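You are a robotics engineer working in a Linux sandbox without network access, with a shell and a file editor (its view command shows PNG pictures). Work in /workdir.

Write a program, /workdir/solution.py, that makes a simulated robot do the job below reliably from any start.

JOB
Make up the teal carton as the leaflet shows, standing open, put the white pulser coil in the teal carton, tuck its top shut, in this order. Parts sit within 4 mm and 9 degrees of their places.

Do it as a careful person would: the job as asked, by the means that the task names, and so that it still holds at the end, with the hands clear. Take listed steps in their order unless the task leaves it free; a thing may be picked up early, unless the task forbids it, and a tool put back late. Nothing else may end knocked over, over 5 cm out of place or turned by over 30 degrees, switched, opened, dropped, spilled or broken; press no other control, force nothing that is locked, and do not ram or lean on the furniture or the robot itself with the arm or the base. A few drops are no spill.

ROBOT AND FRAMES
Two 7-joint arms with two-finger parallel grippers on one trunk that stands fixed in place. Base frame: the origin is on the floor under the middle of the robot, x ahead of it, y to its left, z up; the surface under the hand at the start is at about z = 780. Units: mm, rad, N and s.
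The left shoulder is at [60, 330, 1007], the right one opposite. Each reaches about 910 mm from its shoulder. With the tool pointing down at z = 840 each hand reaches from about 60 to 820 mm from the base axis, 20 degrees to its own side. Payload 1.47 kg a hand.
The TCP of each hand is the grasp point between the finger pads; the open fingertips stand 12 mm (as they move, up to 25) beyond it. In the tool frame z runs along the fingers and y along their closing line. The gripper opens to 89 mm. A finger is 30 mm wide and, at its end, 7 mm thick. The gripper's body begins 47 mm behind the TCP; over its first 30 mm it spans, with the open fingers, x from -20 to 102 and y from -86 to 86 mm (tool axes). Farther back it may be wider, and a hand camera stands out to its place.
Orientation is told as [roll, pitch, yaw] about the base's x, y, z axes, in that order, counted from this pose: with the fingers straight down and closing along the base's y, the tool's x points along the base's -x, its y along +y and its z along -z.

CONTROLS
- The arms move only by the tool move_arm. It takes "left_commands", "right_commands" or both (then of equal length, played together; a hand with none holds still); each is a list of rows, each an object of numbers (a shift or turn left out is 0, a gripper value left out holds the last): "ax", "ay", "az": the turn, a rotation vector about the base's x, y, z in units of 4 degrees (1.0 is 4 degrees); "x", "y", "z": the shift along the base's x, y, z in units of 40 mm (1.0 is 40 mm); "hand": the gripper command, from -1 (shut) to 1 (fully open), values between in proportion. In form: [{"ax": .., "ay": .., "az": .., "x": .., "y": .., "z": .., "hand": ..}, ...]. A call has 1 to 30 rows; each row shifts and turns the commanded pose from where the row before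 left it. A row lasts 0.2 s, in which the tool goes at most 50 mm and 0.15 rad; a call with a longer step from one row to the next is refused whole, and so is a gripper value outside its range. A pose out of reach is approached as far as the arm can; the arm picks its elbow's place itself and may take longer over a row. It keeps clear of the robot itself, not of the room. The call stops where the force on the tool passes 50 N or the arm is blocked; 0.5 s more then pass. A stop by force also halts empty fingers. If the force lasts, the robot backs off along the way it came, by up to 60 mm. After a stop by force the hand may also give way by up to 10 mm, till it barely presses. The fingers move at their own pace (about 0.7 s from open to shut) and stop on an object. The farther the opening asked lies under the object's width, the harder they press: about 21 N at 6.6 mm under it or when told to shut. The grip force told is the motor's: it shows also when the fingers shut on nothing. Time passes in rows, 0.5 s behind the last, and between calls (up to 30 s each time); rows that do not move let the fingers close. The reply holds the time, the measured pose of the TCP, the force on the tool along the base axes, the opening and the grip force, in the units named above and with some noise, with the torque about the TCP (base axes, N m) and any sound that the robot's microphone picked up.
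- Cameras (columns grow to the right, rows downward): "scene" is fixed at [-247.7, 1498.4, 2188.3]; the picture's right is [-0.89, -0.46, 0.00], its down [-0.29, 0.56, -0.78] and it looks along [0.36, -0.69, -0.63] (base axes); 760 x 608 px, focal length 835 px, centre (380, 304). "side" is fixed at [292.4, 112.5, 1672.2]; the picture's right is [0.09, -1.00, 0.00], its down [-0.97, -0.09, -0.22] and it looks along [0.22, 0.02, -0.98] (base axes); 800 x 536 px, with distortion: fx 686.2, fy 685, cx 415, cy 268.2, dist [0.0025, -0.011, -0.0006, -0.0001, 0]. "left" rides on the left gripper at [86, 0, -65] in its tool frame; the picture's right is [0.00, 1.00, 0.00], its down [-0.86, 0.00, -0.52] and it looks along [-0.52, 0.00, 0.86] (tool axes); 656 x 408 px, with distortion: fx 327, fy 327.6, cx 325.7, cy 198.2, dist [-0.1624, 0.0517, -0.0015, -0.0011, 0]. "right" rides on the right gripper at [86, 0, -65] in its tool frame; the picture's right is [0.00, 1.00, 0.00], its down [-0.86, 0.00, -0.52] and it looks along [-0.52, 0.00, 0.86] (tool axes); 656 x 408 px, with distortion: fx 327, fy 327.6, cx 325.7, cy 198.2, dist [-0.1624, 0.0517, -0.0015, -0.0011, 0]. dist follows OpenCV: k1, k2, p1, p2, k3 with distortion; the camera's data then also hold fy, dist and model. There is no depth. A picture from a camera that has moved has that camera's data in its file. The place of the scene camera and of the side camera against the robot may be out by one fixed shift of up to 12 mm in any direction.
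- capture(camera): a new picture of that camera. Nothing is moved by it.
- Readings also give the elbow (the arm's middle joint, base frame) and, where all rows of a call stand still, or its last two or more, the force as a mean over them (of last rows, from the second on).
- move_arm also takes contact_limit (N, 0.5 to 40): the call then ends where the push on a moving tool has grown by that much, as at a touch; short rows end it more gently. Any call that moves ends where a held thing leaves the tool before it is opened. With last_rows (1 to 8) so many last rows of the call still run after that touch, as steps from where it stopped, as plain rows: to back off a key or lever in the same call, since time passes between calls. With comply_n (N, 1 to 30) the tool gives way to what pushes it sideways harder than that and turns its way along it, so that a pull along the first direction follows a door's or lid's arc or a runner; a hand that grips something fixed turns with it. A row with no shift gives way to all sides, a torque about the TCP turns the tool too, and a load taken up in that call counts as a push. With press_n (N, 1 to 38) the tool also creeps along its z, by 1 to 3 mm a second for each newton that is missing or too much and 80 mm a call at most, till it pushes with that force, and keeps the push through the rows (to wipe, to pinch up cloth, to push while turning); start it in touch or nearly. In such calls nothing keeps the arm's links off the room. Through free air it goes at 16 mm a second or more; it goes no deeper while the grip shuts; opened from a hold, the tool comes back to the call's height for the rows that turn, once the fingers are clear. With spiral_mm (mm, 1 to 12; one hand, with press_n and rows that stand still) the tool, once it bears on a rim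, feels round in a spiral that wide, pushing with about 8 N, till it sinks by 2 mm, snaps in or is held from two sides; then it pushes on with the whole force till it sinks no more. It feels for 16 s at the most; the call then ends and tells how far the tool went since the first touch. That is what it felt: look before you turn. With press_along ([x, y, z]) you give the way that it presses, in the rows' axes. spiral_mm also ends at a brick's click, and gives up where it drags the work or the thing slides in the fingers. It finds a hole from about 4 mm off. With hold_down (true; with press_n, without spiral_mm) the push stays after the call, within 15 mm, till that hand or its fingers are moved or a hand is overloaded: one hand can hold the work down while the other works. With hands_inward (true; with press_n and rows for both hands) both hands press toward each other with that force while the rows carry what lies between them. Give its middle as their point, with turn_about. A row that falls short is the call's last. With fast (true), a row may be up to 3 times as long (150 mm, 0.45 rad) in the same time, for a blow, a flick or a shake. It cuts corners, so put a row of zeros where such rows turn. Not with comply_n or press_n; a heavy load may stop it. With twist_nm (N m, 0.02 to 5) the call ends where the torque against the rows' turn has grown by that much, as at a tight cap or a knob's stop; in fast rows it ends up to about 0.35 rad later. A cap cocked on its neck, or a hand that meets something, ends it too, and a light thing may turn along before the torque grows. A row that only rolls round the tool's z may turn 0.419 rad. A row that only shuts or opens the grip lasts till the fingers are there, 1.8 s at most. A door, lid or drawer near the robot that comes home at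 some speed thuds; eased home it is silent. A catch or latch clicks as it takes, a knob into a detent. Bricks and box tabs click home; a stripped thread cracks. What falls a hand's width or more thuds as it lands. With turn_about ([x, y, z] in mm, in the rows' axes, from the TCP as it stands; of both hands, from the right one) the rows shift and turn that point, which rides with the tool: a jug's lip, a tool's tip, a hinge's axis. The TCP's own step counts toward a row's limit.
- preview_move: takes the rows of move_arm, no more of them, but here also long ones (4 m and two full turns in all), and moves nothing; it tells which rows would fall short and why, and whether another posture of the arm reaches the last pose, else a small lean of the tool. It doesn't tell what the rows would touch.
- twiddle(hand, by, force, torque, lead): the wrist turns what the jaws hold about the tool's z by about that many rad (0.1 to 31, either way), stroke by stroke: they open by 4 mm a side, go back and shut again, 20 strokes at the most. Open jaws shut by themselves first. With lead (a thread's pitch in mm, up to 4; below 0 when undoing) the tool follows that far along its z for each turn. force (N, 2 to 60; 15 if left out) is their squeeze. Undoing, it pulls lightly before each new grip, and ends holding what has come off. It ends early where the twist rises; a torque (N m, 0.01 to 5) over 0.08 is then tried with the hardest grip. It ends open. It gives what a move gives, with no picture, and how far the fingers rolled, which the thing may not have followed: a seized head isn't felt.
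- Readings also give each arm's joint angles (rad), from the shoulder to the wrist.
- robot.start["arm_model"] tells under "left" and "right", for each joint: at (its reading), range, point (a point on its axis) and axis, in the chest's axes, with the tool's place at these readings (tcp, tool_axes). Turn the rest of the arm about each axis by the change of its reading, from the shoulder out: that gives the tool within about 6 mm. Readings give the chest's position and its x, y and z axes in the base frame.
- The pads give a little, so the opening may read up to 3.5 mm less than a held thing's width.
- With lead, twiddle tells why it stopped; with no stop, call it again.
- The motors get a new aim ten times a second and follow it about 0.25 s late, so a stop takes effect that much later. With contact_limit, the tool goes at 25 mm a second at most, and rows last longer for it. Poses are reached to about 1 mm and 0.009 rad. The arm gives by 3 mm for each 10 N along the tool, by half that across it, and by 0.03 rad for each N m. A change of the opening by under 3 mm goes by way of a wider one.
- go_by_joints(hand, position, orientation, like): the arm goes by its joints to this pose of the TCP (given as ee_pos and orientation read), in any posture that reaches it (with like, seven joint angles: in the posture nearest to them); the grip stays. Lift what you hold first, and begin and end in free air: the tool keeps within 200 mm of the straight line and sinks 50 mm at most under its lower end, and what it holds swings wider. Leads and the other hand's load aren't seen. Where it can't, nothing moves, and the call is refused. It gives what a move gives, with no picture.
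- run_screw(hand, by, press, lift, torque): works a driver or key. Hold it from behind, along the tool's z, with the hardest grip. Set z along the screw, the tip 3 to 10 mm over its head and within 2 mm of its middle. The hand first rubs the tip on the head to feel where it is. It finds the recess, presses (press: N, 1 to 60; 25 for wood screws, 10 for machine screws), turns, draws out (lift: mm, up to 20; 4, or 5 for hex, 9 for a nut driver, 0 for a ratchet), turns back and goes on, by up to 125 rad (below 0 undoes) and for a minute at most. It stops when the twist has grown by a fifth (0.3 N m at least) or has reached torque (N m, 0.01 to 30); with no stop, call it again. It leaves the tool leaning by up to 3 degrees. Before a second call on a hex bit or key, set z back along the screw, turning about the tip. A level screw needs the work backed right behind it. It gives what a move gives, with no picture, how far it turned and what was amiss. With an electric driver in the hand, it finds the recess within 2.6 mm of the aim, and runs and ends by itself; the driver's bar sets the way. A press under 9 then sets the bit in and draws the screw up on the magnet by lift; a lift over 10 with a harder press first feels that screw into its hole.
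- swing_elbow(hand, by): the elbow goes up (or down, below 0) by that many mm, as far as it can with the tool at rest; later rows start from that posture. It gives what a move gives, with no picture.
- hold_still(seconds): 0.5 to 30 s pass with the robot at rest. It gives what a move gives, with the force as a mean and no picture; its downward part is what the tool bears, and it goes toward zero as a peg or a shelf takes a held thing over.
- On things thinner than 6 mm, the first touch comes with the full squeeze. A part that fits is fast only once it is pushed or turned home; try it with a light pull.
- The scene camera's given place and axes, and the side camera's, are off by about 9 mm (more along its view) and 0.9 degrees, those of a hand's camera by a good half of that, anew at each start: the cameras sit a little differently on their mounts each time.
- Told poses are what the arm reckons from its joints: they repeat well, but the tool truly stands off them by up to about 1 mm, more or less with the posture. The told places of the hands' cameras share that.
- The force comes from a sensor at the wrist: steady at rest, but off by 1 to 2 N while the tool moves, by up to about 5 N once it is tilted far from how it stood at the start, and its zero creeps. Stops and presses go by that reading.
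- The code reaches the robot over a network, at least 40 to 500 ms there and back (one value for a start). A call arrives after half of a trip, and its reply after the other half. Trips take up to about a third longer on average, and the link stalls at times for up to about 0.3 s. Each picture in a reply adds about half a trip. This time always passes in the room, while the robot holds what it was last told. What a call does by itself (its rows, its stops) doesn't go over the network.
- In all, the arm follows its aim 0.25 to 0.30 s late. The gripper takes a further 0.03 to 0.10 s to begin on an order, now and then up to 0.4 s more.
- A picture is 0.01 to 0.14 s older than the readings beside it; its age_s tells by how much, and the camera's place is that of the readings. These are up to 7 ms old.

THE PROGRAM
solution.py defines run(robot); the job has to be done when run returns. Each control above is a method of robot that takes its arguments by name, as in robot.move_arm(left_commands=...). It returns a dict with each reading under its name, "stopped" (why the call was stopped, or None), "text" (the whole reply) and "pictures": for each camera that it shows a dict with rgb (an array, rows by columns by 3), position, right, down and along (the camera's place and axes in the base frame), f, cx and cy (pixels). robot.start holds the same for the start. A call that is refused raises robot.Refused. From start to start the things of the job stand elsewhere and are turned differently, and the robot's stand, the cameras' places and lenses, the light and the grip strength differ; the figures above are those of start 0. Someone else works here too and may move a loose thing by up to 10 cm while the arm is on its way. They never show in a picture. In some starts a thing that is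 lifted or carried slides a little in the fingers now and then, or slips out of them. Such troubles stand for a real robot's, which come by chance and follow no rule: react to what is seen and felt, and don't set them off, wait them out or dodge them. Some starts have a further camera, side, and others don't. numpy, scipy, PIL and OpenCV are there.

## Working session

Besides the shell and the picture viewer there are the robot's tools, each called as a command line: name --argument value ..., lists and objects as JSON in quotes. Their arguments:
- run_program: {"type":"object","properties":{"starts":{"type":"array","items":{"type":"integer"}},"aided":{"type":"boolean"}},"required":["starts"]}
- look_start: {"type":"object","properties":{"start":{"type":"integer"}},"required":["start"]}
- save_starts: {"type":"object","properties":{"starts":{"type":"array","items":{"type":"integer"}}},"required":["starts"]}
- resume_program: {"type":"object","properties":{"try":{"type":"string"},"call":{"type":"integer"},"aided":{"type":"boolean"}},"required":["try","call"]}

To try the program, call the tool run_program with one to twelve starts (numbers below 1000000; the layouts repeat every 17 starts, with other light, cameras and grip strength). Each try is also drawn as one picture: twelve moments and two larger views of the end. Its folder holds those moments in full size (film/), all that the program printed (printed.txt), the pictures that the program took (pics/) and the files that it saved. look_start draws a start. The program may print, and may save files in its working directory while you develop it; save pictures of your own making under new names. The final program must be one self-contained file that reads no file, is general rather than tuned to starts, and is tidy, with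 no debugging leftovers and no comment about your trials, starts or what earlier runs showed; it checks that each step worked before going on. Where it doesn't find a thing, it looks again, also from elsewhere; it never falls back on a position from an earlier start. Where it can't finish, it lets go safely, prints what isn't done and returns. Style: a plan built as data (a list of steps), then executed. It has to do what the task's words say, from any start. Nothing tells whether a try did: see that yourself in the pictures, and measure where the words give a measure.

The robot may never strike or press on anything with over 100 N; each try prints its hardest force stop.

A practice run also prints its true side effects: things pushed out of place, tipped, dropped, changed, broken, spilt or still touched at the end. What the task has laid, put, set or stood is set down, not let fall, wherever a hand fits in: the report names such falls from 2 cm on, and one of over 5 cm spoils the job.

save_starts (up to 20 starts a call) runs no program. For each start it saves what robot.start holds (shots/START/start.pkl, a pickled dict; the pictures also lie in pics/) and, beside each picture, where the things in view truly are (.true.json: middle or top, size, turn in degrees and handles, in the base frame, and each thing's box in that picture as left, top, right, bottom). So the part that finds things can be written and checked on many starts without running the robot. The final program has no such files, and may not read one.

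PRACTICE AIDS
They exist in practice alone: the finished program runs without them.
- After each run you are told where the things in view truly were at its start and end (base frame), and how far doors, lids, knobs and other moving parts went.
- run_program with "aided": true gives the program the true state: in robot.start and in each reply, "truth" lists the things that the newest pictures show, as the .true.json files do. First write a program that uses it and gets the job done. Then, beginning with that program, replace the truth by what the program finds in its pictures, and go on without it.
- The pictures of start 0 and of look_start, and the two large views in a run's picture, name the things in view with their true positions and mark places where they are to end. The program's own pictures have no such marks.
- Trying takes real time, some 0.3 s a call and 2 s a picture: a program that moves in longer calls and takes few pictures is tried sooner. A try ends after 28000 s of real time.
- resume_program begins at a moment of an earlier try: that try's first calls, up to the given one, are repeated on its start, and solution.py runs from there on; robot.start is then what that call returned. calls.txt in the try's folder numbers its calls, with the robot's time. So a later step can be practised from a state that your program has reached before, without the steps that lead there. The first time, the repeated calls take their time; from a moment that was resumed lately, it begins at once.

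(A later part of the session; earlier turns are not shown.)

View /workdir/runs/126_start80/film.png

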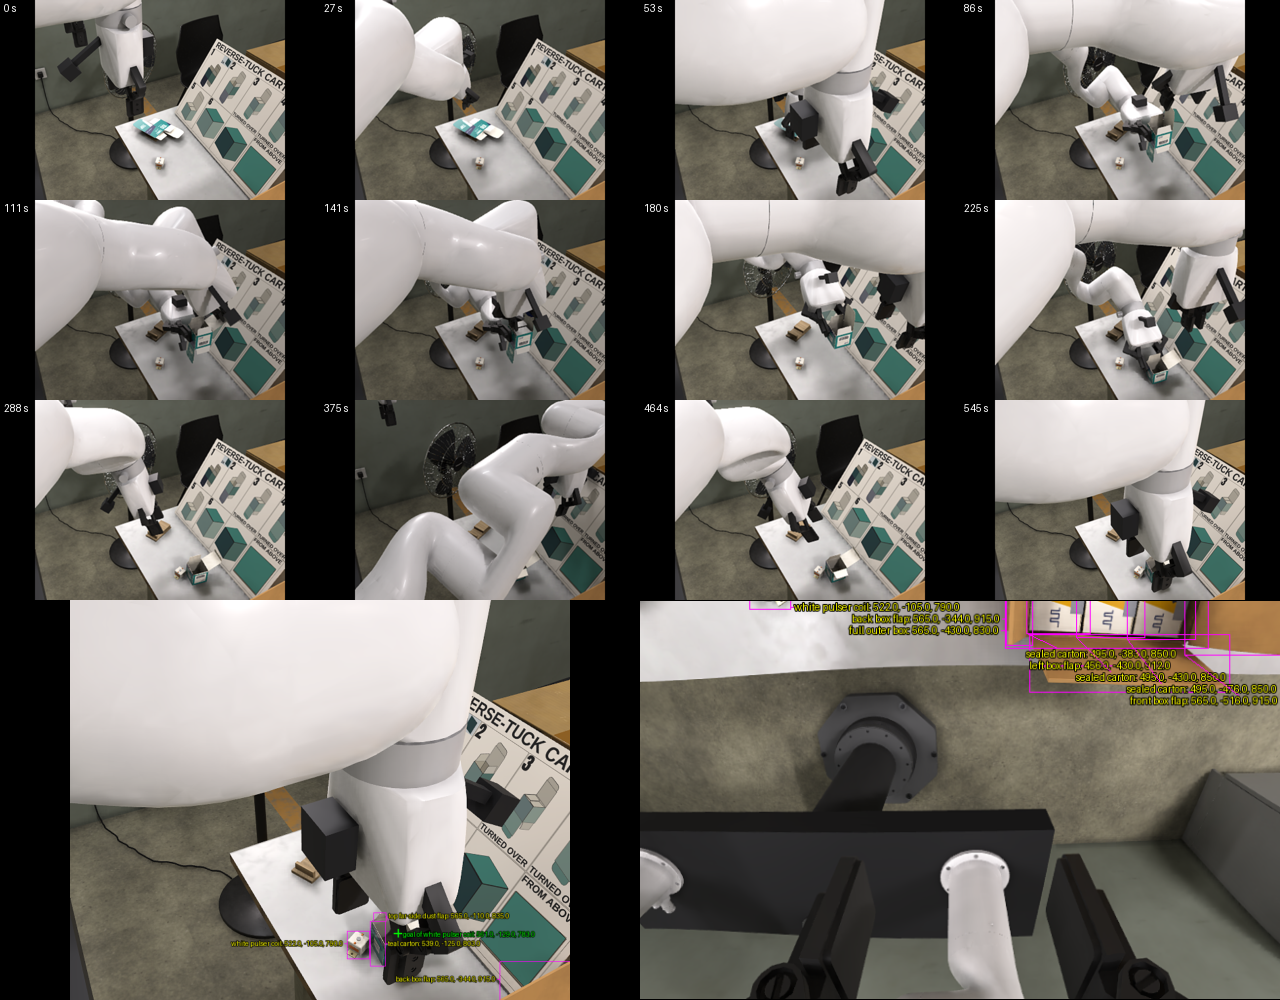

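```bash
cd /workdir && wc -l src/*.py && cat src/d_job.py
```

```text
  133 src/a_geom.py
  161 src/b_arm.py
  544 src/c_see.py
  859 src/d_job.py
   70 src/e_plan.py
  125 src/z_dev.py
 1892 total


# ---------------------------------------------------------------- the job

def holder_grip(pitch, tip):
    """The left TCP in the carton frame: fingers on front and back, the hand pitched toward the top."""
    return tips(BASE, rot(X, -pitch) @ frame(-Z, Y), tip, SIDE)[0]


def across(lean=0, away=0):
    """The right hand in an end frame, closing across the lid's hinge; it leans toward the
    tuck's side and away from the left hand."""
    return rot(X, -away) @ frame(rot(Y, lean) @ -Z, Y)


def facing(point, distance, yaw, lean=0, aside=0):
    """A hand that points at a place from that far, leaning toward its camera's side and across."""
    R = rot(Z, yaw) @ rot(Y, lean) @ rot(X, aside) @ down(0)
    return pose(R, point - R @ (25, 0, distance))


ALONG = frame(-Z, -X)                  # the right hand closing along the lid's hinge
CARRY, STEADY = holder_grip(15, (0, -3.5, -4)), holder_grip(25, (0, -3.5, 9))
UPRIGHT = pose(frame(Y, -X))           # the carton on its spot, the top lid's hinge away from the robot
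INVERTED = pose(rot(X, -90))
CLEAR = pose(rot(X, -3), (0, 4, 0.6))  # keeps the right hand off the left one's camera
BETWEEN = pose(rot(X, -5), (0, -2, 1))     # the same, with the fingers between the upright dust flaps
REACHING = pose(rot(X, -8), (0, 1, 0.6))   # the same, with the fingertips low
HOLDING = pose(rot(X, -8), (0, -4, 1.3))   # the same, with a fingertip on both dust flaps
ENTRY = 101                            # a tuck bent this far goes in between the wall and the dust flaps
PINS = -23.5                           # the top of the packed coil in the top's end frame
STATION = 170                          # the carton is made up this high over the table
SHOULDER = {"left": np.array([60, 330]), "right": np.array([60, -330])}
LOOKOUTS = ((0, (530, -20)), (30, (520, 170)), (-20, (560, -140)), (-70, (520, -20)))
PLACES = np.array([(x, y, TABLE) for x in range(455, 720, 6) for y in range(-250, 250, 6)])
REST_POINTS = [(x, y, 0) for x in (-40, 0, 45) for y in (-22, 22)]
CARTON, COIL = Load(SIDE, "find the carton"), Load(COIL_WIDE, "find the lost coil")
SIDELONG = (-0.34, -0.29, -0.17, 2.5, 1.03, 1.47, -2.24)   # the left arm with its hand level
PARKING = {"left": (pose(down(0), (380, 380, 1110)), (0.3, 0.15, 0.05, 2.0, 0.0, 1.0, 0.4)),
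           "right": (pose(down(0), (400, -300, 1100)), (0.7, 0.2, 0.0, 1.6, 0.0, 1.3, 0.5))}


class Job:
    def __init__(self, robot):
        self.link = Link(robot)
        self.left, self.right = Arm(self.link, "left"), Arm(self.link, "right")
        self.views = [View(robot.start["pictures"][arm.side], arm.mount)
                      for arm in (self.right, self.left) if arm.side in robot.start["pictures"]]
        self.carton = None             # as last seen
        self.rest = self.table = self.coil = self.spot = self.station = None
        self.grip = CARRY              # the left TCP in the carton frame
        self.E = None                  # the end being worked on
        self.coil_grip = None          # the right TCP where it took the coil, and its lean
        self.packed = False            # whether the coil is in the carton
        self.fallen = False            # whether it has fallen, and may not be on its foot

    def park(self, arm):
        arm.rise(TABLE + 220)
        arm.swing(*PARKING[arm.side])

    def peer(self, place, *stance):
        """A picture from the right hand facing a place."""
        self.right.turn_to(facing(place, *stance), strict=False)
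        return self.right.look()

    def look_around(self, *likely):
        """Pictures of the table from one place after another, those of the likely places first."""
        self.park(self.right)
        self.park(self.left)
        for yaw, place in chain(((0, place[:2]) for place in likely), LOOKOUTS):
            yield self.peer(np.r_[place, TABLE], 215, yaw, -22, 15 * (place[1] > 100))

    def set_down(self, arm, T):
        """Put a hand's load on the table with the TCP at T, and take the hand away."""
        arm.lower(T)
        arm.release(arm.load.width + 18)
        arm.back_off(85, step=15)

    # ------------------------------------------------------------ finding things

    def find_blank(self):
        for view in chain(() if self.carton else self.views, self.look_around()):
            matches = [search(view, [lying(place, yaw, 6) for yaw in range(0, 360, 10)], 24, 4)
                       for place in carton_patches(view, TABLE + REST)]
            score, blank = max(matches, key=lambda match: match[0], default=(0, None))
            if score > 0.45:
                self.carton, share = fit([view], blank, (1, 5, 5, 6, 0, 0, 0, 3))
                if share > 0.6:
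                    self.park(self.left)
                    return
        raise Setback("the flat carton is not in sight")

    def calibrate(self, arm, poses):
        """Solve the place of a hand's camera, and that of the blank, from several views of it; returns these."""
        views = [arm.look(T) for T in poses]
        blank, share = fit(views, self.carton, (0.5, 12, 12, 4, 1, 1, 1, 3), arm.mount, reach=40)
        if share < 0.6:
            arm.mount[:] = 0
            self.park(arm)
            raise Setback("the flat carton is not where it was", "find the blank")
        arm.mount[:3] -= finger_miss(views, arm.pose, arm.gap) * arm.pose[:3, 2] @ views[-1].told[:3, :3]
        self.carton = fit(views, blank, (2, 2, 2, 1, 1, 1, 1, 3), reach=4)[0]
        return views

    def survey(self):
        place, arm = self.carton.K[:3, 3], self.right
        toward = heading(place[:2] - SHOULDER["right"])
        self.park(arm)
        way = rot(Z, toward) @ rot(Y, -30) @ -Z
        poses = [pose(frame(way, rot(Z, toward + yaw) @ X), place - 150 * way) for yaw in (-95, -10, 75)]
        near = self.calibrate(arm, poses)
        self.rest = level(self.carton.K)
        views = self.views[:1] + list(islice(self.look_around(), 2))
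        self.table = TableMap(views, place)
        self.find_coil(views + near)
        self.choose_spot()
        self.park(arm)

    def find_coil(self, views=(), likely=(), skip=(), remedy=None):
        """Pick out likely places in wide views, and look at each from close by."""
        seen = list(skip)
        rest = apply(self.rest, [(x, 0, PIN_TOP) for x in (-25, 0, 25)])
        for view in chain(views, self.look_around(*likely)):
            for score, F in spot_coil(view, pose(p=(550, 0, TABLE + PIN_TOP)), 330, 12):
                place = F[:3, 3]
                if score < 0.06 or self.table.at(self.table.to_edge, place)[0] < 15:
                    continue
                if all(np.linalg.norm(place - other) > 25 for other in chain(seen, rest)):
                    seen.append(place)
                    if self.sight_coil(place):
                        return
        raise Setback("the coil is not seen standing", remedy)

    def sight_coil(self, place):
        """Tells whether the coil stands near a place."""
        toward = heading(place[:2] - SHOULDER["right"])
        for aside in (0, -20, 20):     # glare may hide its pins from one side
            score, F = spot_coil(self.peer(place, 160, toward, -18, aside), pose(p=place), 42)[0]
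            if score > 0.14:
                self.coil = F
                return True
        return False

    def find_moved_coil(self):
        self.fallen = False
        self.find_coil(likely=[self.coil[:3, 3]], skip=[self.carton.K[:3, 3]], remedy="find the lost coil")
        return "pick up the coil"

    def find_lost_coil(self):
        """A coil that has left the fingers is in the carton, or else it lies somewhere under the hand."""
        self.coil, self.fallen = pose(p=[*self.right.aim[:2, 3], TABLE + PIN_TOP]), True
        self.right.rise(TABLE + 150)
        return "centre the coil" if self.sight_contents() else "stand the coil up"

    def close_ups(self, last, spot, lean):
        """The places that spot picks out round the last known one, the nearest first,
        each with views from three sides."""
        def look_from_three_sides(place):
            toward = heading(place[:2] - SHOULDER["right"])
            return [self.peer(place, 180, toward + turn, tilt) for turn, tilt in ((-130, lean), (0, 5), (120, lean))]

        self.park(self.right)
        self.park(self.left)
        nearby, seen = look_from_three_sides(last), []
        for view in chain(nearby, self.look_around()):
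            for place in sorted(spot(view), key=lambda place: np.linalg.norm(place - last)):
                off = np.linalg.norm(place - last)
                if off > 350 or self.table.at(self.table.to_tall, place)[0] < 3:
                    continue
                if all(np.linalg.norm(place - other) > 30 for other in seen):
                    seen.append(place)
                    yield place, nearby if off < 40 else look_from_three_sides(place)

    def find_fallen_coil(self):
        """The pose of a coil that may lie any way up."""
        def on_table(view):
            places = coil_patches(view.without(rest))
            return [place for place in places if self.table.at(self.table.to_edge, place)[0] > 10]

        rest = apply(self.rest, list(product((-42, 50), (-25, 25), (0, 19))))   # its wood looks like brass
        for place, views in self.close_ups(np.r_[self.coil[:2, 3], TABLE + 10], on_table, 22):
            score, C = locate_coil([view.without(rest) for view in views], place)
            if score > 0.35:
                return C
        raise Setback("the coil is not in sight", "find the moved coil")

    def find_carton(self):
        """Find a carton that was dropped or moved, and see how it has come to rest."""
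        last = self.left.aim if self.carton.K[2, 3] > TABLE + 60 else self.carton.K
        for place, views in self.close_ups(np.r_[last[:2, 3], TABLE + HALF], carton_patches, 32):
            carton, score = locate(views, self.carton, place)
            if score > 0.4:
                return self.take_up(carton)
        raise Setback("the carton is not in sight")

    def take_up(self, carton):
        """Bring the hands to a carton that was found again; tells how to go on with it."""
        self.carton = carton
        if carton.upright:
            return "restand the carton"
        if self.packed:
            raise Setback("the carton has fallen over with the coil in it")
        self.park(self.right)
        self.left.turn_to((pose(down(heading(carton.K[:3, 1])), carton.K[:3, 3] + 150 * Z), 76))
        return "lift the carton"

    def choose_spot(self):
        """The place for the carton that leaves both hands the most room, near the rest, and the
        station: a place in the air near it where the right hand reaches well."""
        def lack(have, need):
            return np.maximum(need - have, 0)

        places, rest = PLACES, apply(self.rest, REST_POINTS)
        reach = {side: np.linalg.norm(places[:, :2] - SHOULDER[side], axis=1) for side in SHOULDER}
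        table, options = self.table, []
        for yaw in (-8, -2, 5, 14, 23):
            R = rot(Z, yaw)
            near = (np.r_[rest, [self.coil[:3, 3]]] - places[:, None]) @ R
            apart = np.linalg.norm(near[..., :2], axis=2)
            lane = np.hypot(lack(55, abs(near[..., 0])), lack(70, abs(near[..., 1] - 90)))
            to_edge = table.at(table.to_edge, places)
            hemmed = 5 * lack(to_edge, 40) + 0.35 * lack(to_edge, 90) + 5 * lack(750, reach["left"])
            for behind, need in ((-100, 80), (-80, 75), (0, 112), (100, 80), (200, 45), (300, 15)):
                hemmed += 2 * lack(table.at(table.to_tall, places + R @ Y * behind), need)
            cost = hemmed + 5 * lack(645, reach["right"])
            cost += 3 * lack(apart[:, :-1].min(1), 75) + 3 * lack(lane[:, :-1].min(1), 8)
            cost += 2 * lack(apart[:, -1], 95) + 2 * lack(lane[:, -1], 22)
            cost += 1.5 * lack(self.coil_grips((places, R @ X))[1].max(0), 18)
            cost += 0.03 * np.linalg.norm(places - self.rest[:3, 3], axis=1) + 0.1 * abs(yaw - 12)
            spot = places[cost.argmin()]
            aloft = hemmed + 20 * lack(585, reach["right"]) + 0.1 * np.linalg.norm(places - spot, axis=1)
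            options.append((cost.min(), pose(R, spot), pose(R, places[aloft.argmin()] + STATION * Z)))
        _, self.spot, self.station = min(options, key=lambda option: option[0])

    # ------------------------------------------------------------ opening the blank

    def sight_blank(self):
        place, yaw = self.carton.K[:3, 3], heading(self.carton.K[:3, 1])
        self.park(self.left)
        self.calibrate(self.left, [facing(place, 115, turn, lean)
                                   for turn, lean in ((yaw - 170, -18), (yaw - 85, -18), (yaw, 12), (yaw, -15))])
        self.rest = level(self.carton.K)

    def astray(self):
        """How far the blank has to go along the rest, so that a finger gets behind its lower edge."""
        near, far = apply(inv(self.rest), self.carton.edges)
        return -4 - near[0] if near[2] < far[2] - 1 else (44 if self.carton.flat else 53) - far[0]

    def open_blank(self):
        """Squeeze the blank by its folded edges and bend it past square, so that it stays open."""
        arm, R, blank = self.left, down(90), self.carton
        near, far = apply(inv(level(blank.K)), blank.edges)
        slope, edge = heading((far - near)[::2]), np.linalg.norm(far - near) / 2
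        fresh = blank.flat and near[2] > far[2] - 1    # it lies as it came, over the rest's rib
        way = 1 if fresh or slope > 0 else -1          # toward the robot or away from it
        D = level(blank.K) @ pose(rot(Y, -slope), (REST + HALF * np.sin(np.radians(blank.corner))) * Z)
        deep, steep = 13 if fresh else 8, 15 if blank.flat else 9
        side = -1 if fresh else way                    # the finger at the higher edge goes down first
        push = np.clip((4.5 if fresh else 2) - side * self.astray(), 1.5, 9)

        def first_finger(out, z, lean):
            return tips(D, rot(Y, side * lean) @ R, (side * (edge + out), 0, z), OPEN, side)

        def both(x, z, lean, gap):
            leaning = rot(Y, -way * lean) @ R
            return tips(self.rest, leaning, np.array([BLOCK + way * (x - BLOCK), 0, z]) + 10.5 * leaning[:, 2], gap)

        arm.hover(first_finger(7, 70, steep), first_finger(5, 19, steep))
        for last in (False, True):
            seen, share = fit([arm.look()], blank, (1, 4, 4, 3, 1, 1, 3, 3))
            if share < 0.4 or np.linalg.norm((seen.K - blank.K)[:3, 3]) > 4:
                raise Setback("the flat carton has moved", "find the blank" if fresh else "find the carton")
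            if not last:
                arm.move(first_finger(3.5, -deep, steep), step=5, contact_limit=3 if fresh else 8)
        gripping = first_finger(-push, -min(deep, 11), 0.5)
< truncated lines 284-581 >
..."""
        arm = self.right

        def corner(away, y, z, side):
            R = across(away=away)
            return tips(self.E, R, np.array([2, y, z]) + side * 15 * R[:, 0], 8)

        arm.hover(corner(-10, 46, 45, 1), step=20)
        arm.move(corner(-10, 46, 3, 1), corner(-6, 36, 7, 1), corner(0, 28, 12, 1), step=6)
        arm.move(corner(0, 16, 11, 1), corner(0, 8, 6, 1), corner(0, 3, 3, 1), step=3)
        self.link.wait(1)
        arm.move(corner(0, 3, 35, 1), corner(35, -28, 32, -1), step=20)
        arm.move(corner(35, -28, 16, -1), step=6)
        arm.move(corner(35, -18, 13, -1), corner(35, -11, 7, -1), corner(35, -8, -1.5, -1), step=3)
        self.link.wait(2)
        arm.hover(corner(35, -8, 30, -1), tips(self.E, across(), (0, 0, 65), 8), step=15)
        self.carton = replace(self.carton, top=(*self.carton.top[:2], 60))
        for view in self.inspect("top")[0]:
            if copper_and_light(view, self.E @ pose(p=PINS * Z), 15)[0].max() > 0.16:
                raise Setback("the dust flaps do not cover the coil")

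    def sight_lid(self, end, view=None):
        """Tells whether an end is tucked shut, and notes the angles of its lid and tuck."""
        view, believed = view or self.inspect(end)[0][1], getattr(self.carton, end)[0]
        upright = min(believed, 0)     # till it leans over, only its blank inside shows
        for lean in (20, -20, None):   # glare may hide its print from one side
            self.carton = folds(view, self.carton, end, [*range(90, 17, -4), upright], (0, 70, ENTRY))
            lid, tuck, _ = getattr(self.carton, end)
            if lid > 10 or believed < 10 or not lean:
                return lid > 84 and tuck > 45
            view = self.right.look(tips(self.E, across(lean, 8), (1.6 * lean, -10, 85), self.right.opening))

    def bring_lid_over(self):
        """One finger lifts the lid along its arc and tips it over while the other holds the dust flaps down."""
        self.trace((-9, -74, 58, 86, -1), step=25, offset=REACHING)
        self.right.grip(86)
        self.trace((-9, -74, -7, 86, -1), step=10, offset=REACHING)
        self.trace((-9, -63.5, -7, 79, -1), (-5, -62.8, 1, 79, -1), (-2, -60, 11, 79, -1), (0, -54.5, 19, 71, -1),
                   (0, -43.5, 26, 56, -1), (4, -26, 28, 38, -1), step=5, offset=REACHING)
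        self.trace((12, 10, 3.5, 38, 1), step=5, offset=HOLDING)
        self.trace((15, 10, 3.5, 26.5, 1), step=2.5, offset=HOLDING)
        self.trace((13, -4, 22, 30.5, -1), (10, 0, 16.5, 34, -1), (3, -1, 10.8, 34, -1), step=4)

    def aim_tuck(self, end):
        """One finger holds the lid while the other bends the tuck, little by little, till it points
        at the slot behind the wall; tells whether it does."""
        arm = self.right
        doubt = np.r_[1.5, 1, 1, 1, 1, 1, 2, 0, 0, 0, 0]
        doubt[FOLDS[end]] = 5, 15
        guess = replace(self.carton, **{end: (65, getattr(self.carton, end)[1], 80)})
        self.carton = fit([arm.look()], guess, doubt, reach=10)[0]
        self.E = self.carton.K @ ENDS[end]
        self.trace((3, -1.3, 10.8, 29, -1), (3, -1.3, 10.8, 25, -1), (11.5, 23, 5.8, 28.5, 1), step=3)
        for _ in range(9):
            tuck = cut_edges(arm.look(), self.E)[1]
            if tuck > ENTRY - 2:
                break
            arm.grip(arm.opening - np.clip((ENTRY - tuck) / 4.5, 0.8, 2.5))
        return abs(tuck - ENTRY) < 6.5

    def dip_tuck(self):
        """Take the finger off the tuck, and lower the lid till the tuck is in the slot."""
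        arm = self.right
        x = apply(inv(self.E) @ arm.pose, (0, arm.gap / 2, finger_length(arm.gap)))[0] + 2
        path = ((11, x, 5.8), (10, x, 2.4), (2.5, x + 1, 2.4))
        self.trace(*[(*stop, arm.opening, 1) for stop in path], step=1.5)

    def unbend(self, end):
        """Lead the lid back by the tuck's edge, and push that edge outward: the tuck opens again."""
        self.trace((5, 26, 12, 30, 1), (0, 26, 50, 30, 1), (0, 33, 45, 6.5, -1), (0, 33, 3, 6.5, -1), step=10)
        path = ((0, 20, 3), (0, 12, 8), (0, 3.5, 21), (3, -12.7, 30), (8, -31, 30), (12, -45, 23),
                (15, -53, 13.5), (15, -65, 20.5))
        self.trace(*[(lean, x + 7, z, 6.5, -1) for lean, x, z in path], step=5)
        self.link.wait(1)
        self.trace((15, -50, 25, 6.5, -1), (5, -35, 65, 6.5, -1), step=10)
        self.carton = replace(self.carton, **{end: (-45, 70, getattr(self.carton, end)[2])})

    def tuck(self, end):
        self.sight_lid(end)
        lid = getattr(self.carton, end)[0]
        if lid < 78:
            if lid > -5:
                self.unbend(end)
            self.bring_lid_over()
            if not self.aim_tuck(end):
                self.unbend(end)
                raise Setback("the tuck does not point at the slot")
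            self.dip_tuck()
        gap = self.right.opening
        self.trace((3, 4, 4.5, gap, -1), (0, 7, 0.8, gap, -1), step=2)
        self.trace((0, 8, 60, gap, -1), step=15)
        self.carton = replace(self.carton, **{end: (90, ENTRY, 90)})
        if not self.sight_lid(end):
            raise Setback("the lid is not tucked in")
        self.carton = replace(self.carton, **{end: (90, ENTRY, 90)})

    # ------------------------------------------------------------ the coil

    def room(self, T, carton=None):
        """How much room a hand that is down at T has beside the tall things and the standing carton,
        or beside a carton at each of several places, given with the way to its lid."""
        middles, toward_lid = carton or (self.carton.K[None, :3, 3], -self.carton.K[:3, 0])
        fingers = apply(T, [(0, y, 0) for y in (-38, -15, 15, 38)])
        body = apply(T, [(102, 0, -62), (60, 0, -62), (0, 60, -62), (0, -60, -62)])
        room = np.minimum(distance(fingers, middles) - 50,
                          distance(np.r_[fingers, body], middles + 45 * toward_lid) - 44)
        return np.minimum(room, min(2 * self.table.at(self.table.to_tall, body).min() - 16, 20))

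    def coil_grips(self, carton=None):
        """Ways to take the standing coil by its sides, as yaw and lean, and the room that each has."""
        first = wrap(heading(self.coil[:3, 0]) + 30, 180) - 30
        ways = [(yaw, lean) for lean in (0, -12) for yaw in (first, first + 180) if yaw < 175]
        return ways, np.array([self.room(pose(rot(Z, yaw) @ rot(Y, lean) @ down(0), self.coil[:3, 3]), carton)
                               + 0.4 * lean - 0.01 * abs(yaw + 70) for yaw, lean in ways])

    def make_room(self):
        self.choose_spot()
        if np.linalg.norm((self.standing - self.carton.K)[:3, 3]) > 15:
            raise Setback("the coil lies too near the carton", "restand the carton")

    def free_place(self, near):
        """A frame on the table with room for the coil, and for a hand that leans back from it toward the robot."""
        table, others = self.table, np.r_[apply(self.rest, REST_POINTS), apply(self.carton.K, [0 * X, -45 * X])]

        def merit(F):
            hand = apply(F, [(0, -40, 0), (0, 40, 0), (-75, -75, 0), (-75, 0, 0), (-75, 75, 0), (-140, 0, 0)])
            arm = apply(F, [(x, 0, 0) for x in (0, -80, -160, -240)])
            rooms = (distance(hand, others).min() - 45, table.at(table.to_tall, arm).min() - 110,
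                     table.at(table.to_edge, arm[0])[0] - 50, 630 - np.linalg.norm(F[:2, 3] - SHOULDER["right"]))
            return np.minimum(rooms, 15).sum() - 0.04 * np.linalg.norm(F[:3, 3] - near)

        return max((pose(rot(Z, heading(place[:2] - SHOULDER["right"]) + turn), place)
                    for place in PLACES[::5] for turn in (-40, -20, 0, 20)), key=merit)

    def stand_coil(self):
        if self.right.load:
            self.put_coil_back()
        for _ in range(4):
            C = self.find_fallen_coil()
            self.coil = pose(rot(Z, heading(C[:3, 0])), [*apply(C, 9 * Z)[:2], TABLE + PIN_TOP])
            self.fallen = C[2, 2] < 0.9
            if not self.fallen:
                return "pick up the coil"
            self.turn_coil(C)
        raise Setback("the coil does not get onto its foot")

    def turn_coil(self, C):
        """Take a fallen coil, tilt it and set it down: from a side or an end it tips onto its foot,
        from its top onto an end."""
        arm, on_side, on_top = self.right, abs(C[2, 1]) > 0.7, C[2, 2] < -0.8
        point = apply(C, (20 if on_side else 9) * Z)   # the fingers keep off the ends of the foot
        toward = heading(point[:2] - SHOULDER["right"])
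        turn = wrap(heading(C[:3, 0]) - toward, 180) if on_top else wrap(heading(C[:3, 2]) - toward)
        T = tips(BASE, down(toward + np.clip(turn, -160, 160)), point, COIL_WIDE)[0]
        if self.room(T)[0] < 0:
            self.make_room()
        arm.turn_to((shift(T, 90 * Z), 44))
        arm.move(shift(T, 30 * Z), T, step=12, contact_limit=4)
        arm.seize(COIL, 14)
        self.coil_grip = T, 0
        F = self.free_place(point)
        tilted = tips(F, rot(Y, -62) @ down(0), (0, 0, 0), COIL_WIDE)[0]
        height = TABLE - apply(tilted @ inv(T) @ C, coil_panels()[0])[..., 2].min()
        arm.hover(shift(T, 80 * Z))
        arm.turn_to(tips(F, down(0), 90 * Z, COIL_WIDE)[0])
        arm.hover(shift(tilted, 80 * Z))
        self.set_down(arm, shift(tilted, height * Z))
        self.coil = shift(F, PIN_TOP * Z)

    def pick_coil(self):
        if self.packed or self.fallen:
            return "centre the coil" if self.packed else "stand the coil up"
        arm = self.right
        arm.hover(shift(arm.aim, 25 * Z))
        ways, rooms = self.coil_grips()
        if rooms.max() < 0:
            self.make_room()
        yaw, lean = ways[rooms.argmax()]
        R = rot(Z, yaw) @ rot(Y, lean) @ down(0)
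        floor = self.coil[:3, 3] - PIN_TOP * Z
        arm.turn_to(tips(BASE, R, floor + 110 * Z, 40))
        for height, slack, limit in ((50, 8, 40), (9, 2.5, 4)):
            stopped = arm.attempt(tips(BASE, R, floor + height * Z, 40), step=12, contact_limit=limit)
            score, F = spot_coil(arm.look(), self.coil, 30)[0]
            off = inv(self.coil) @ F
            if score < (0.07 if np.linalg.norm(off[:3, 3]) < slack else 0.14):
                raise Setback("the coil has been moved", "find the moved coil")
            self.coil = F
            floor = F[:3, 3] - PIN_TOP * Z
            if stopped or np.linalg.norm(off[:3, 3]) > slack or abs(wrap(heading(off[:3, 0]), 180)) > 10:
                raise Setback("the coil is not between the fingers")
        arm.seize(COIL, 14)
        self.coil_grip = arm.aim, lean
        arm.hover(shift(arm.aim, 30 * Z), shift(arm.aim, 85 * Z))

    def put_coil_back(self):
        arm, T = self.right, self.coil_grip[0]
        arm.rise(TABLE + 130, step=10)
        arm.turn_to(shift(T, 85 * Z))
        self.set_down(arm, T)

    def put_coil(self):
        """Lower the coil along the flap that was bent outward, and let it go as deep as the fingers fit in."""
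        arm = self.right

        def over(y, z, away=self.coil_grip[1]):
            return tips(self.carton.K @ ENDS["top"], across(away=away), (0.6, y, z), COIL_WIDE)[0]

        arm.turn_to(over(10, 60, 10))
        carton, share = fit([arm.look()], self.carton, (3, 0.3, 3, 0.2, 3, 0.2), reach=10)
        if share < 0.35:
            self.put_coil_back()
            raise Setback("the carton does not stand where it was put", "find the carton")
        if np.linalg.norm((carton.K - self.carton.K)[:3, 3]) > 3:
            self.carton = carton
        arm.hover(over(4, 50), over(4, 34), step=15)
        arm.attempt(over(4, 22), over(-0.5, 16), over(-1, -4.5), step=4, contact_limit=3)
        if arm.pose[2, 3] > over(0, 2.5)[2, 3]:
            raise Setback("the coil does not go into the carton")
        arm.release(COIL_WIDE + 4)
        arm.hover(shift(arm.aim, 25 * Z), shift(arm.aim, 70 * Z), step=8)
        if not self.sight_contents():
            raise Setback("the coil is not seen in the carton", "find the lost coil")

    def centre_coil(self):
        """Slide the coil to the middle of the carton's floor, with the shut fingers pressing on its pins."""
        arm = self.right
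        for slack in (0.65, 0.7, 0.8, 1):
            self.sight_standing()
            E = self.carton.K @ ENDS["top"]
            off = inv(E) @ self.coil
            place, yaw = off[:3, 3] * (1, 1, 0), wrap(heading(off[:3, 1]), 180)
            if max(np.linalg.norm(place) / 4, abs(yaw) / 9) < slack:
                return
            R, over = rot(Z, yaw / 2) @ across(), np.clip(0.65 * place, -4.5, 4.5)
            arm.hover(tips(E, R, over + 55 * Z, 0))
            for z, step in ((PINS + 5, 8), (PINS - 6, 1)):
                arm.attempt(tips(E, R, over + z * Z, 0), step=step, contact_limit=2)
            slid = E @ inv(pose(rot(Z, yaw), place)) @ inv(E) @ arm.aim
            arm.attempt(*3 * [arm.aim], slid, step=1.5, turn=0.03, press_n=3)
            arm.aim = arm.pose
            arm.back_off(75, step=10)
            if not self.sight_contents():
                break
        raise Setback("the coil does not sit in the middle of the carton")

    def sight_contents(self):
        """Tells whether the coil stands in the carton."""
        arm, E = self.right, self.carton.K @ ENDS["top"]
        arm.turn_to(tips(E, across(), (0, -58, 62), arm.opening))
        score, F = spot_coil(arm.look(), pose(p=[*E[:2, 3], TABLE + PIN_TOP + 2]), 14)[0]
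        self.packed = score > 0.08
        if self.packed:
            self.coil = F
        return self.packed

    # ------------------------------------------------------------ ending

    def finish(self):
        self.let_go()
        if not self.sight_lid("top", self.sight_standing()):
            raise Setback("the top has sprung open", "steady the carton")
        self.right.hover(shift(self.right.aim, 60 * Z))

    def clear_hands(self):
        """After a setback, lift the right hand clear, and the left one if it has come out empty."""
        with suppress(Setback):
            self.right.rise(min(self.right.pose[2, 3] + 70, TABLE + 300), step=15)
            if not self.left.load:
                self.left.grip(max(self.left.opening, 62))
                self.left.attempt(shift(self.left.pose, -50 * self.left.pose[:3, 2]), step=15)

    def give_up(self):
        """Set down what the hands hold, and take them away."""
        left, right = self.left, self.right
        with suppress(Setback):
            if right.load == COIL:
                self.put_coil_back()
            elif right.load:
                self.set_down(right, tips(self.standing @ ENDS["top"], ALONG, (0, 0, -8.5), SIDE)[0])
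            self.park(right)
        with suppress(Setback):
            if left.load and self.held[2, 1] > 0.5:
                self.stand()
            elif left.load:
                self.set_down(left, shift(self.spot, (HALF + 1) * Z) @ CARRY)
            left.rise(TABLE + 150)
```

```bash
cd /workdir && cat src/e_plan.py && cat mk.py
```

```text
# ---------------------------------------------------------------- the plan

# A lasting step stays done when a setback leads back to an earlier one.
Step = namedtuple("Step", "name action arguments lasting", defaults=((), False))

PLAN = [
    Step("find the blank", Job.find_blank),
    Step("survey the table", Job.survey, lasting=True),
    Step("measure the blank", Job.sight_blank),
    Step("open the blank", Job.open_blank),
    Step("lift the carton", Job.lift_carton),
    Step("square the carton", Job.square),
    Step("crease the bottom tuck", Job.crease, ("bottom",), lasting=True),
    Step("fold the bottom dust flaps", Job.pinch_flaps, lasting=True),
    Step("tuck the bottom shut", Job.tuck, ("bottom",), lasting=True),
    Step("turn the carton over", Job.turn_over),
    Step("crease the top tuck", Job.crease, ("top",), lasting=True),
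    Step("lay the top lid back", Job.lay_back),
    Step("widen the opening", Job.widen),
    Step("stand the carton", Job.stand),
    Step("pick up the coil", Job.pick_coil),
    Step("put the coil in", Job.put_coil),
    Step("centre the coil", Job.centre_coil),
    Step("steady the carton", Job.steady),
    Step("fold the top dust flaps", Job.push_flaps, lasting=True),
    Step("tuck the top shut", Job.tuck, ("top",)),
    Step("let go", Job.finish),
]
# These run only after a setback; each tells at which step the work goes on.
REMEDIES = [
    Step("put the blank back", Job.put_blank_back),
    Step("find the carton", Job.find_carton),
    Step("restand the carton", Job.restand),
    Step("find the moved coil", Job.find_moved_coil),
    Step("find the lost coil", Job.find_lost_coil),
    Step("stand the coil up", Job.stand_coil),
]
TRIES = 5


def execute(job, plan, remedies):
    steps = {step.name: step for step in plan + remedies}
    names = [step.name for step in plan]
    following = dict(zip(names, names[1:]))
    failures, done = Counter(), set()
    name = reached = names[0]
    while name:
        step = steps[name]
        reached = name if name in names else reached
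        try:
            onward = None if name in done else step.action(job, *step.arguments)
            if step.lasting:
                done.add(name)
            name = onward or following.get(name)
        except Setback as setback:
            print(f"{name}: {setback}")
            failures[name] += 1
            job.clear_hands()
            if failures[name] >= TRIES:
                job.give_up()
                print("Not done:", ", ".join(n for n in names[names.index(reached):] if n not in done))
                return
            name = setback.remedy or name
    print("The coil is in the carton, and the carton is shut.")


def run(robot):
    execute(Job(robot), PLAN, REMEDIES)
#!/usr/bin/env python3
# mk.py [final] [OPT=val ...] [resume=RUN:tag]
import sys,glob,base64,zlib,pickle,numpy as np
s=''.join(open(f'src/{f}.py').read() for f in('a_geom','b_arm','c_see','d_job','e_plan'))
if 'final' not in sys.argv:
    x=open('x_job.py').read();opts=''
    for a in sys.argv[1:]:
        k,v=a.split('=',1)
        if k=='resume':
            run,tag=v.split(':');f=sorted(glob.glob(f'runs/{run}*/state_*{tag}.pkl'))[0];d=pickle.load(open(f,'rb'))
            t=d[2].get('table')
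            if t:
                for n in('to_edge','to_tall'):t[n]=np.minimum(t[n],130).round().astype(np.float32)
            opts+=f'STATE={base64.b64encode(zlib.compress(pickle.dumps(d),9))!r}\n';print(f,'call',d[0])
        elif k=='extra':s+=open(v).read()
        else:opts+=f'{k}={v!r}\n' if k=='STOP' else f'{k}={v}\n'
    s+=open('src/z_dev.py').read().replace('#PARTS',x[x.index('SHORT='):x.index('def holder_grip')]).replace('#OPTIONS',opts)
compile(s,'s','exec');open('solution.py','w').write(s)
```

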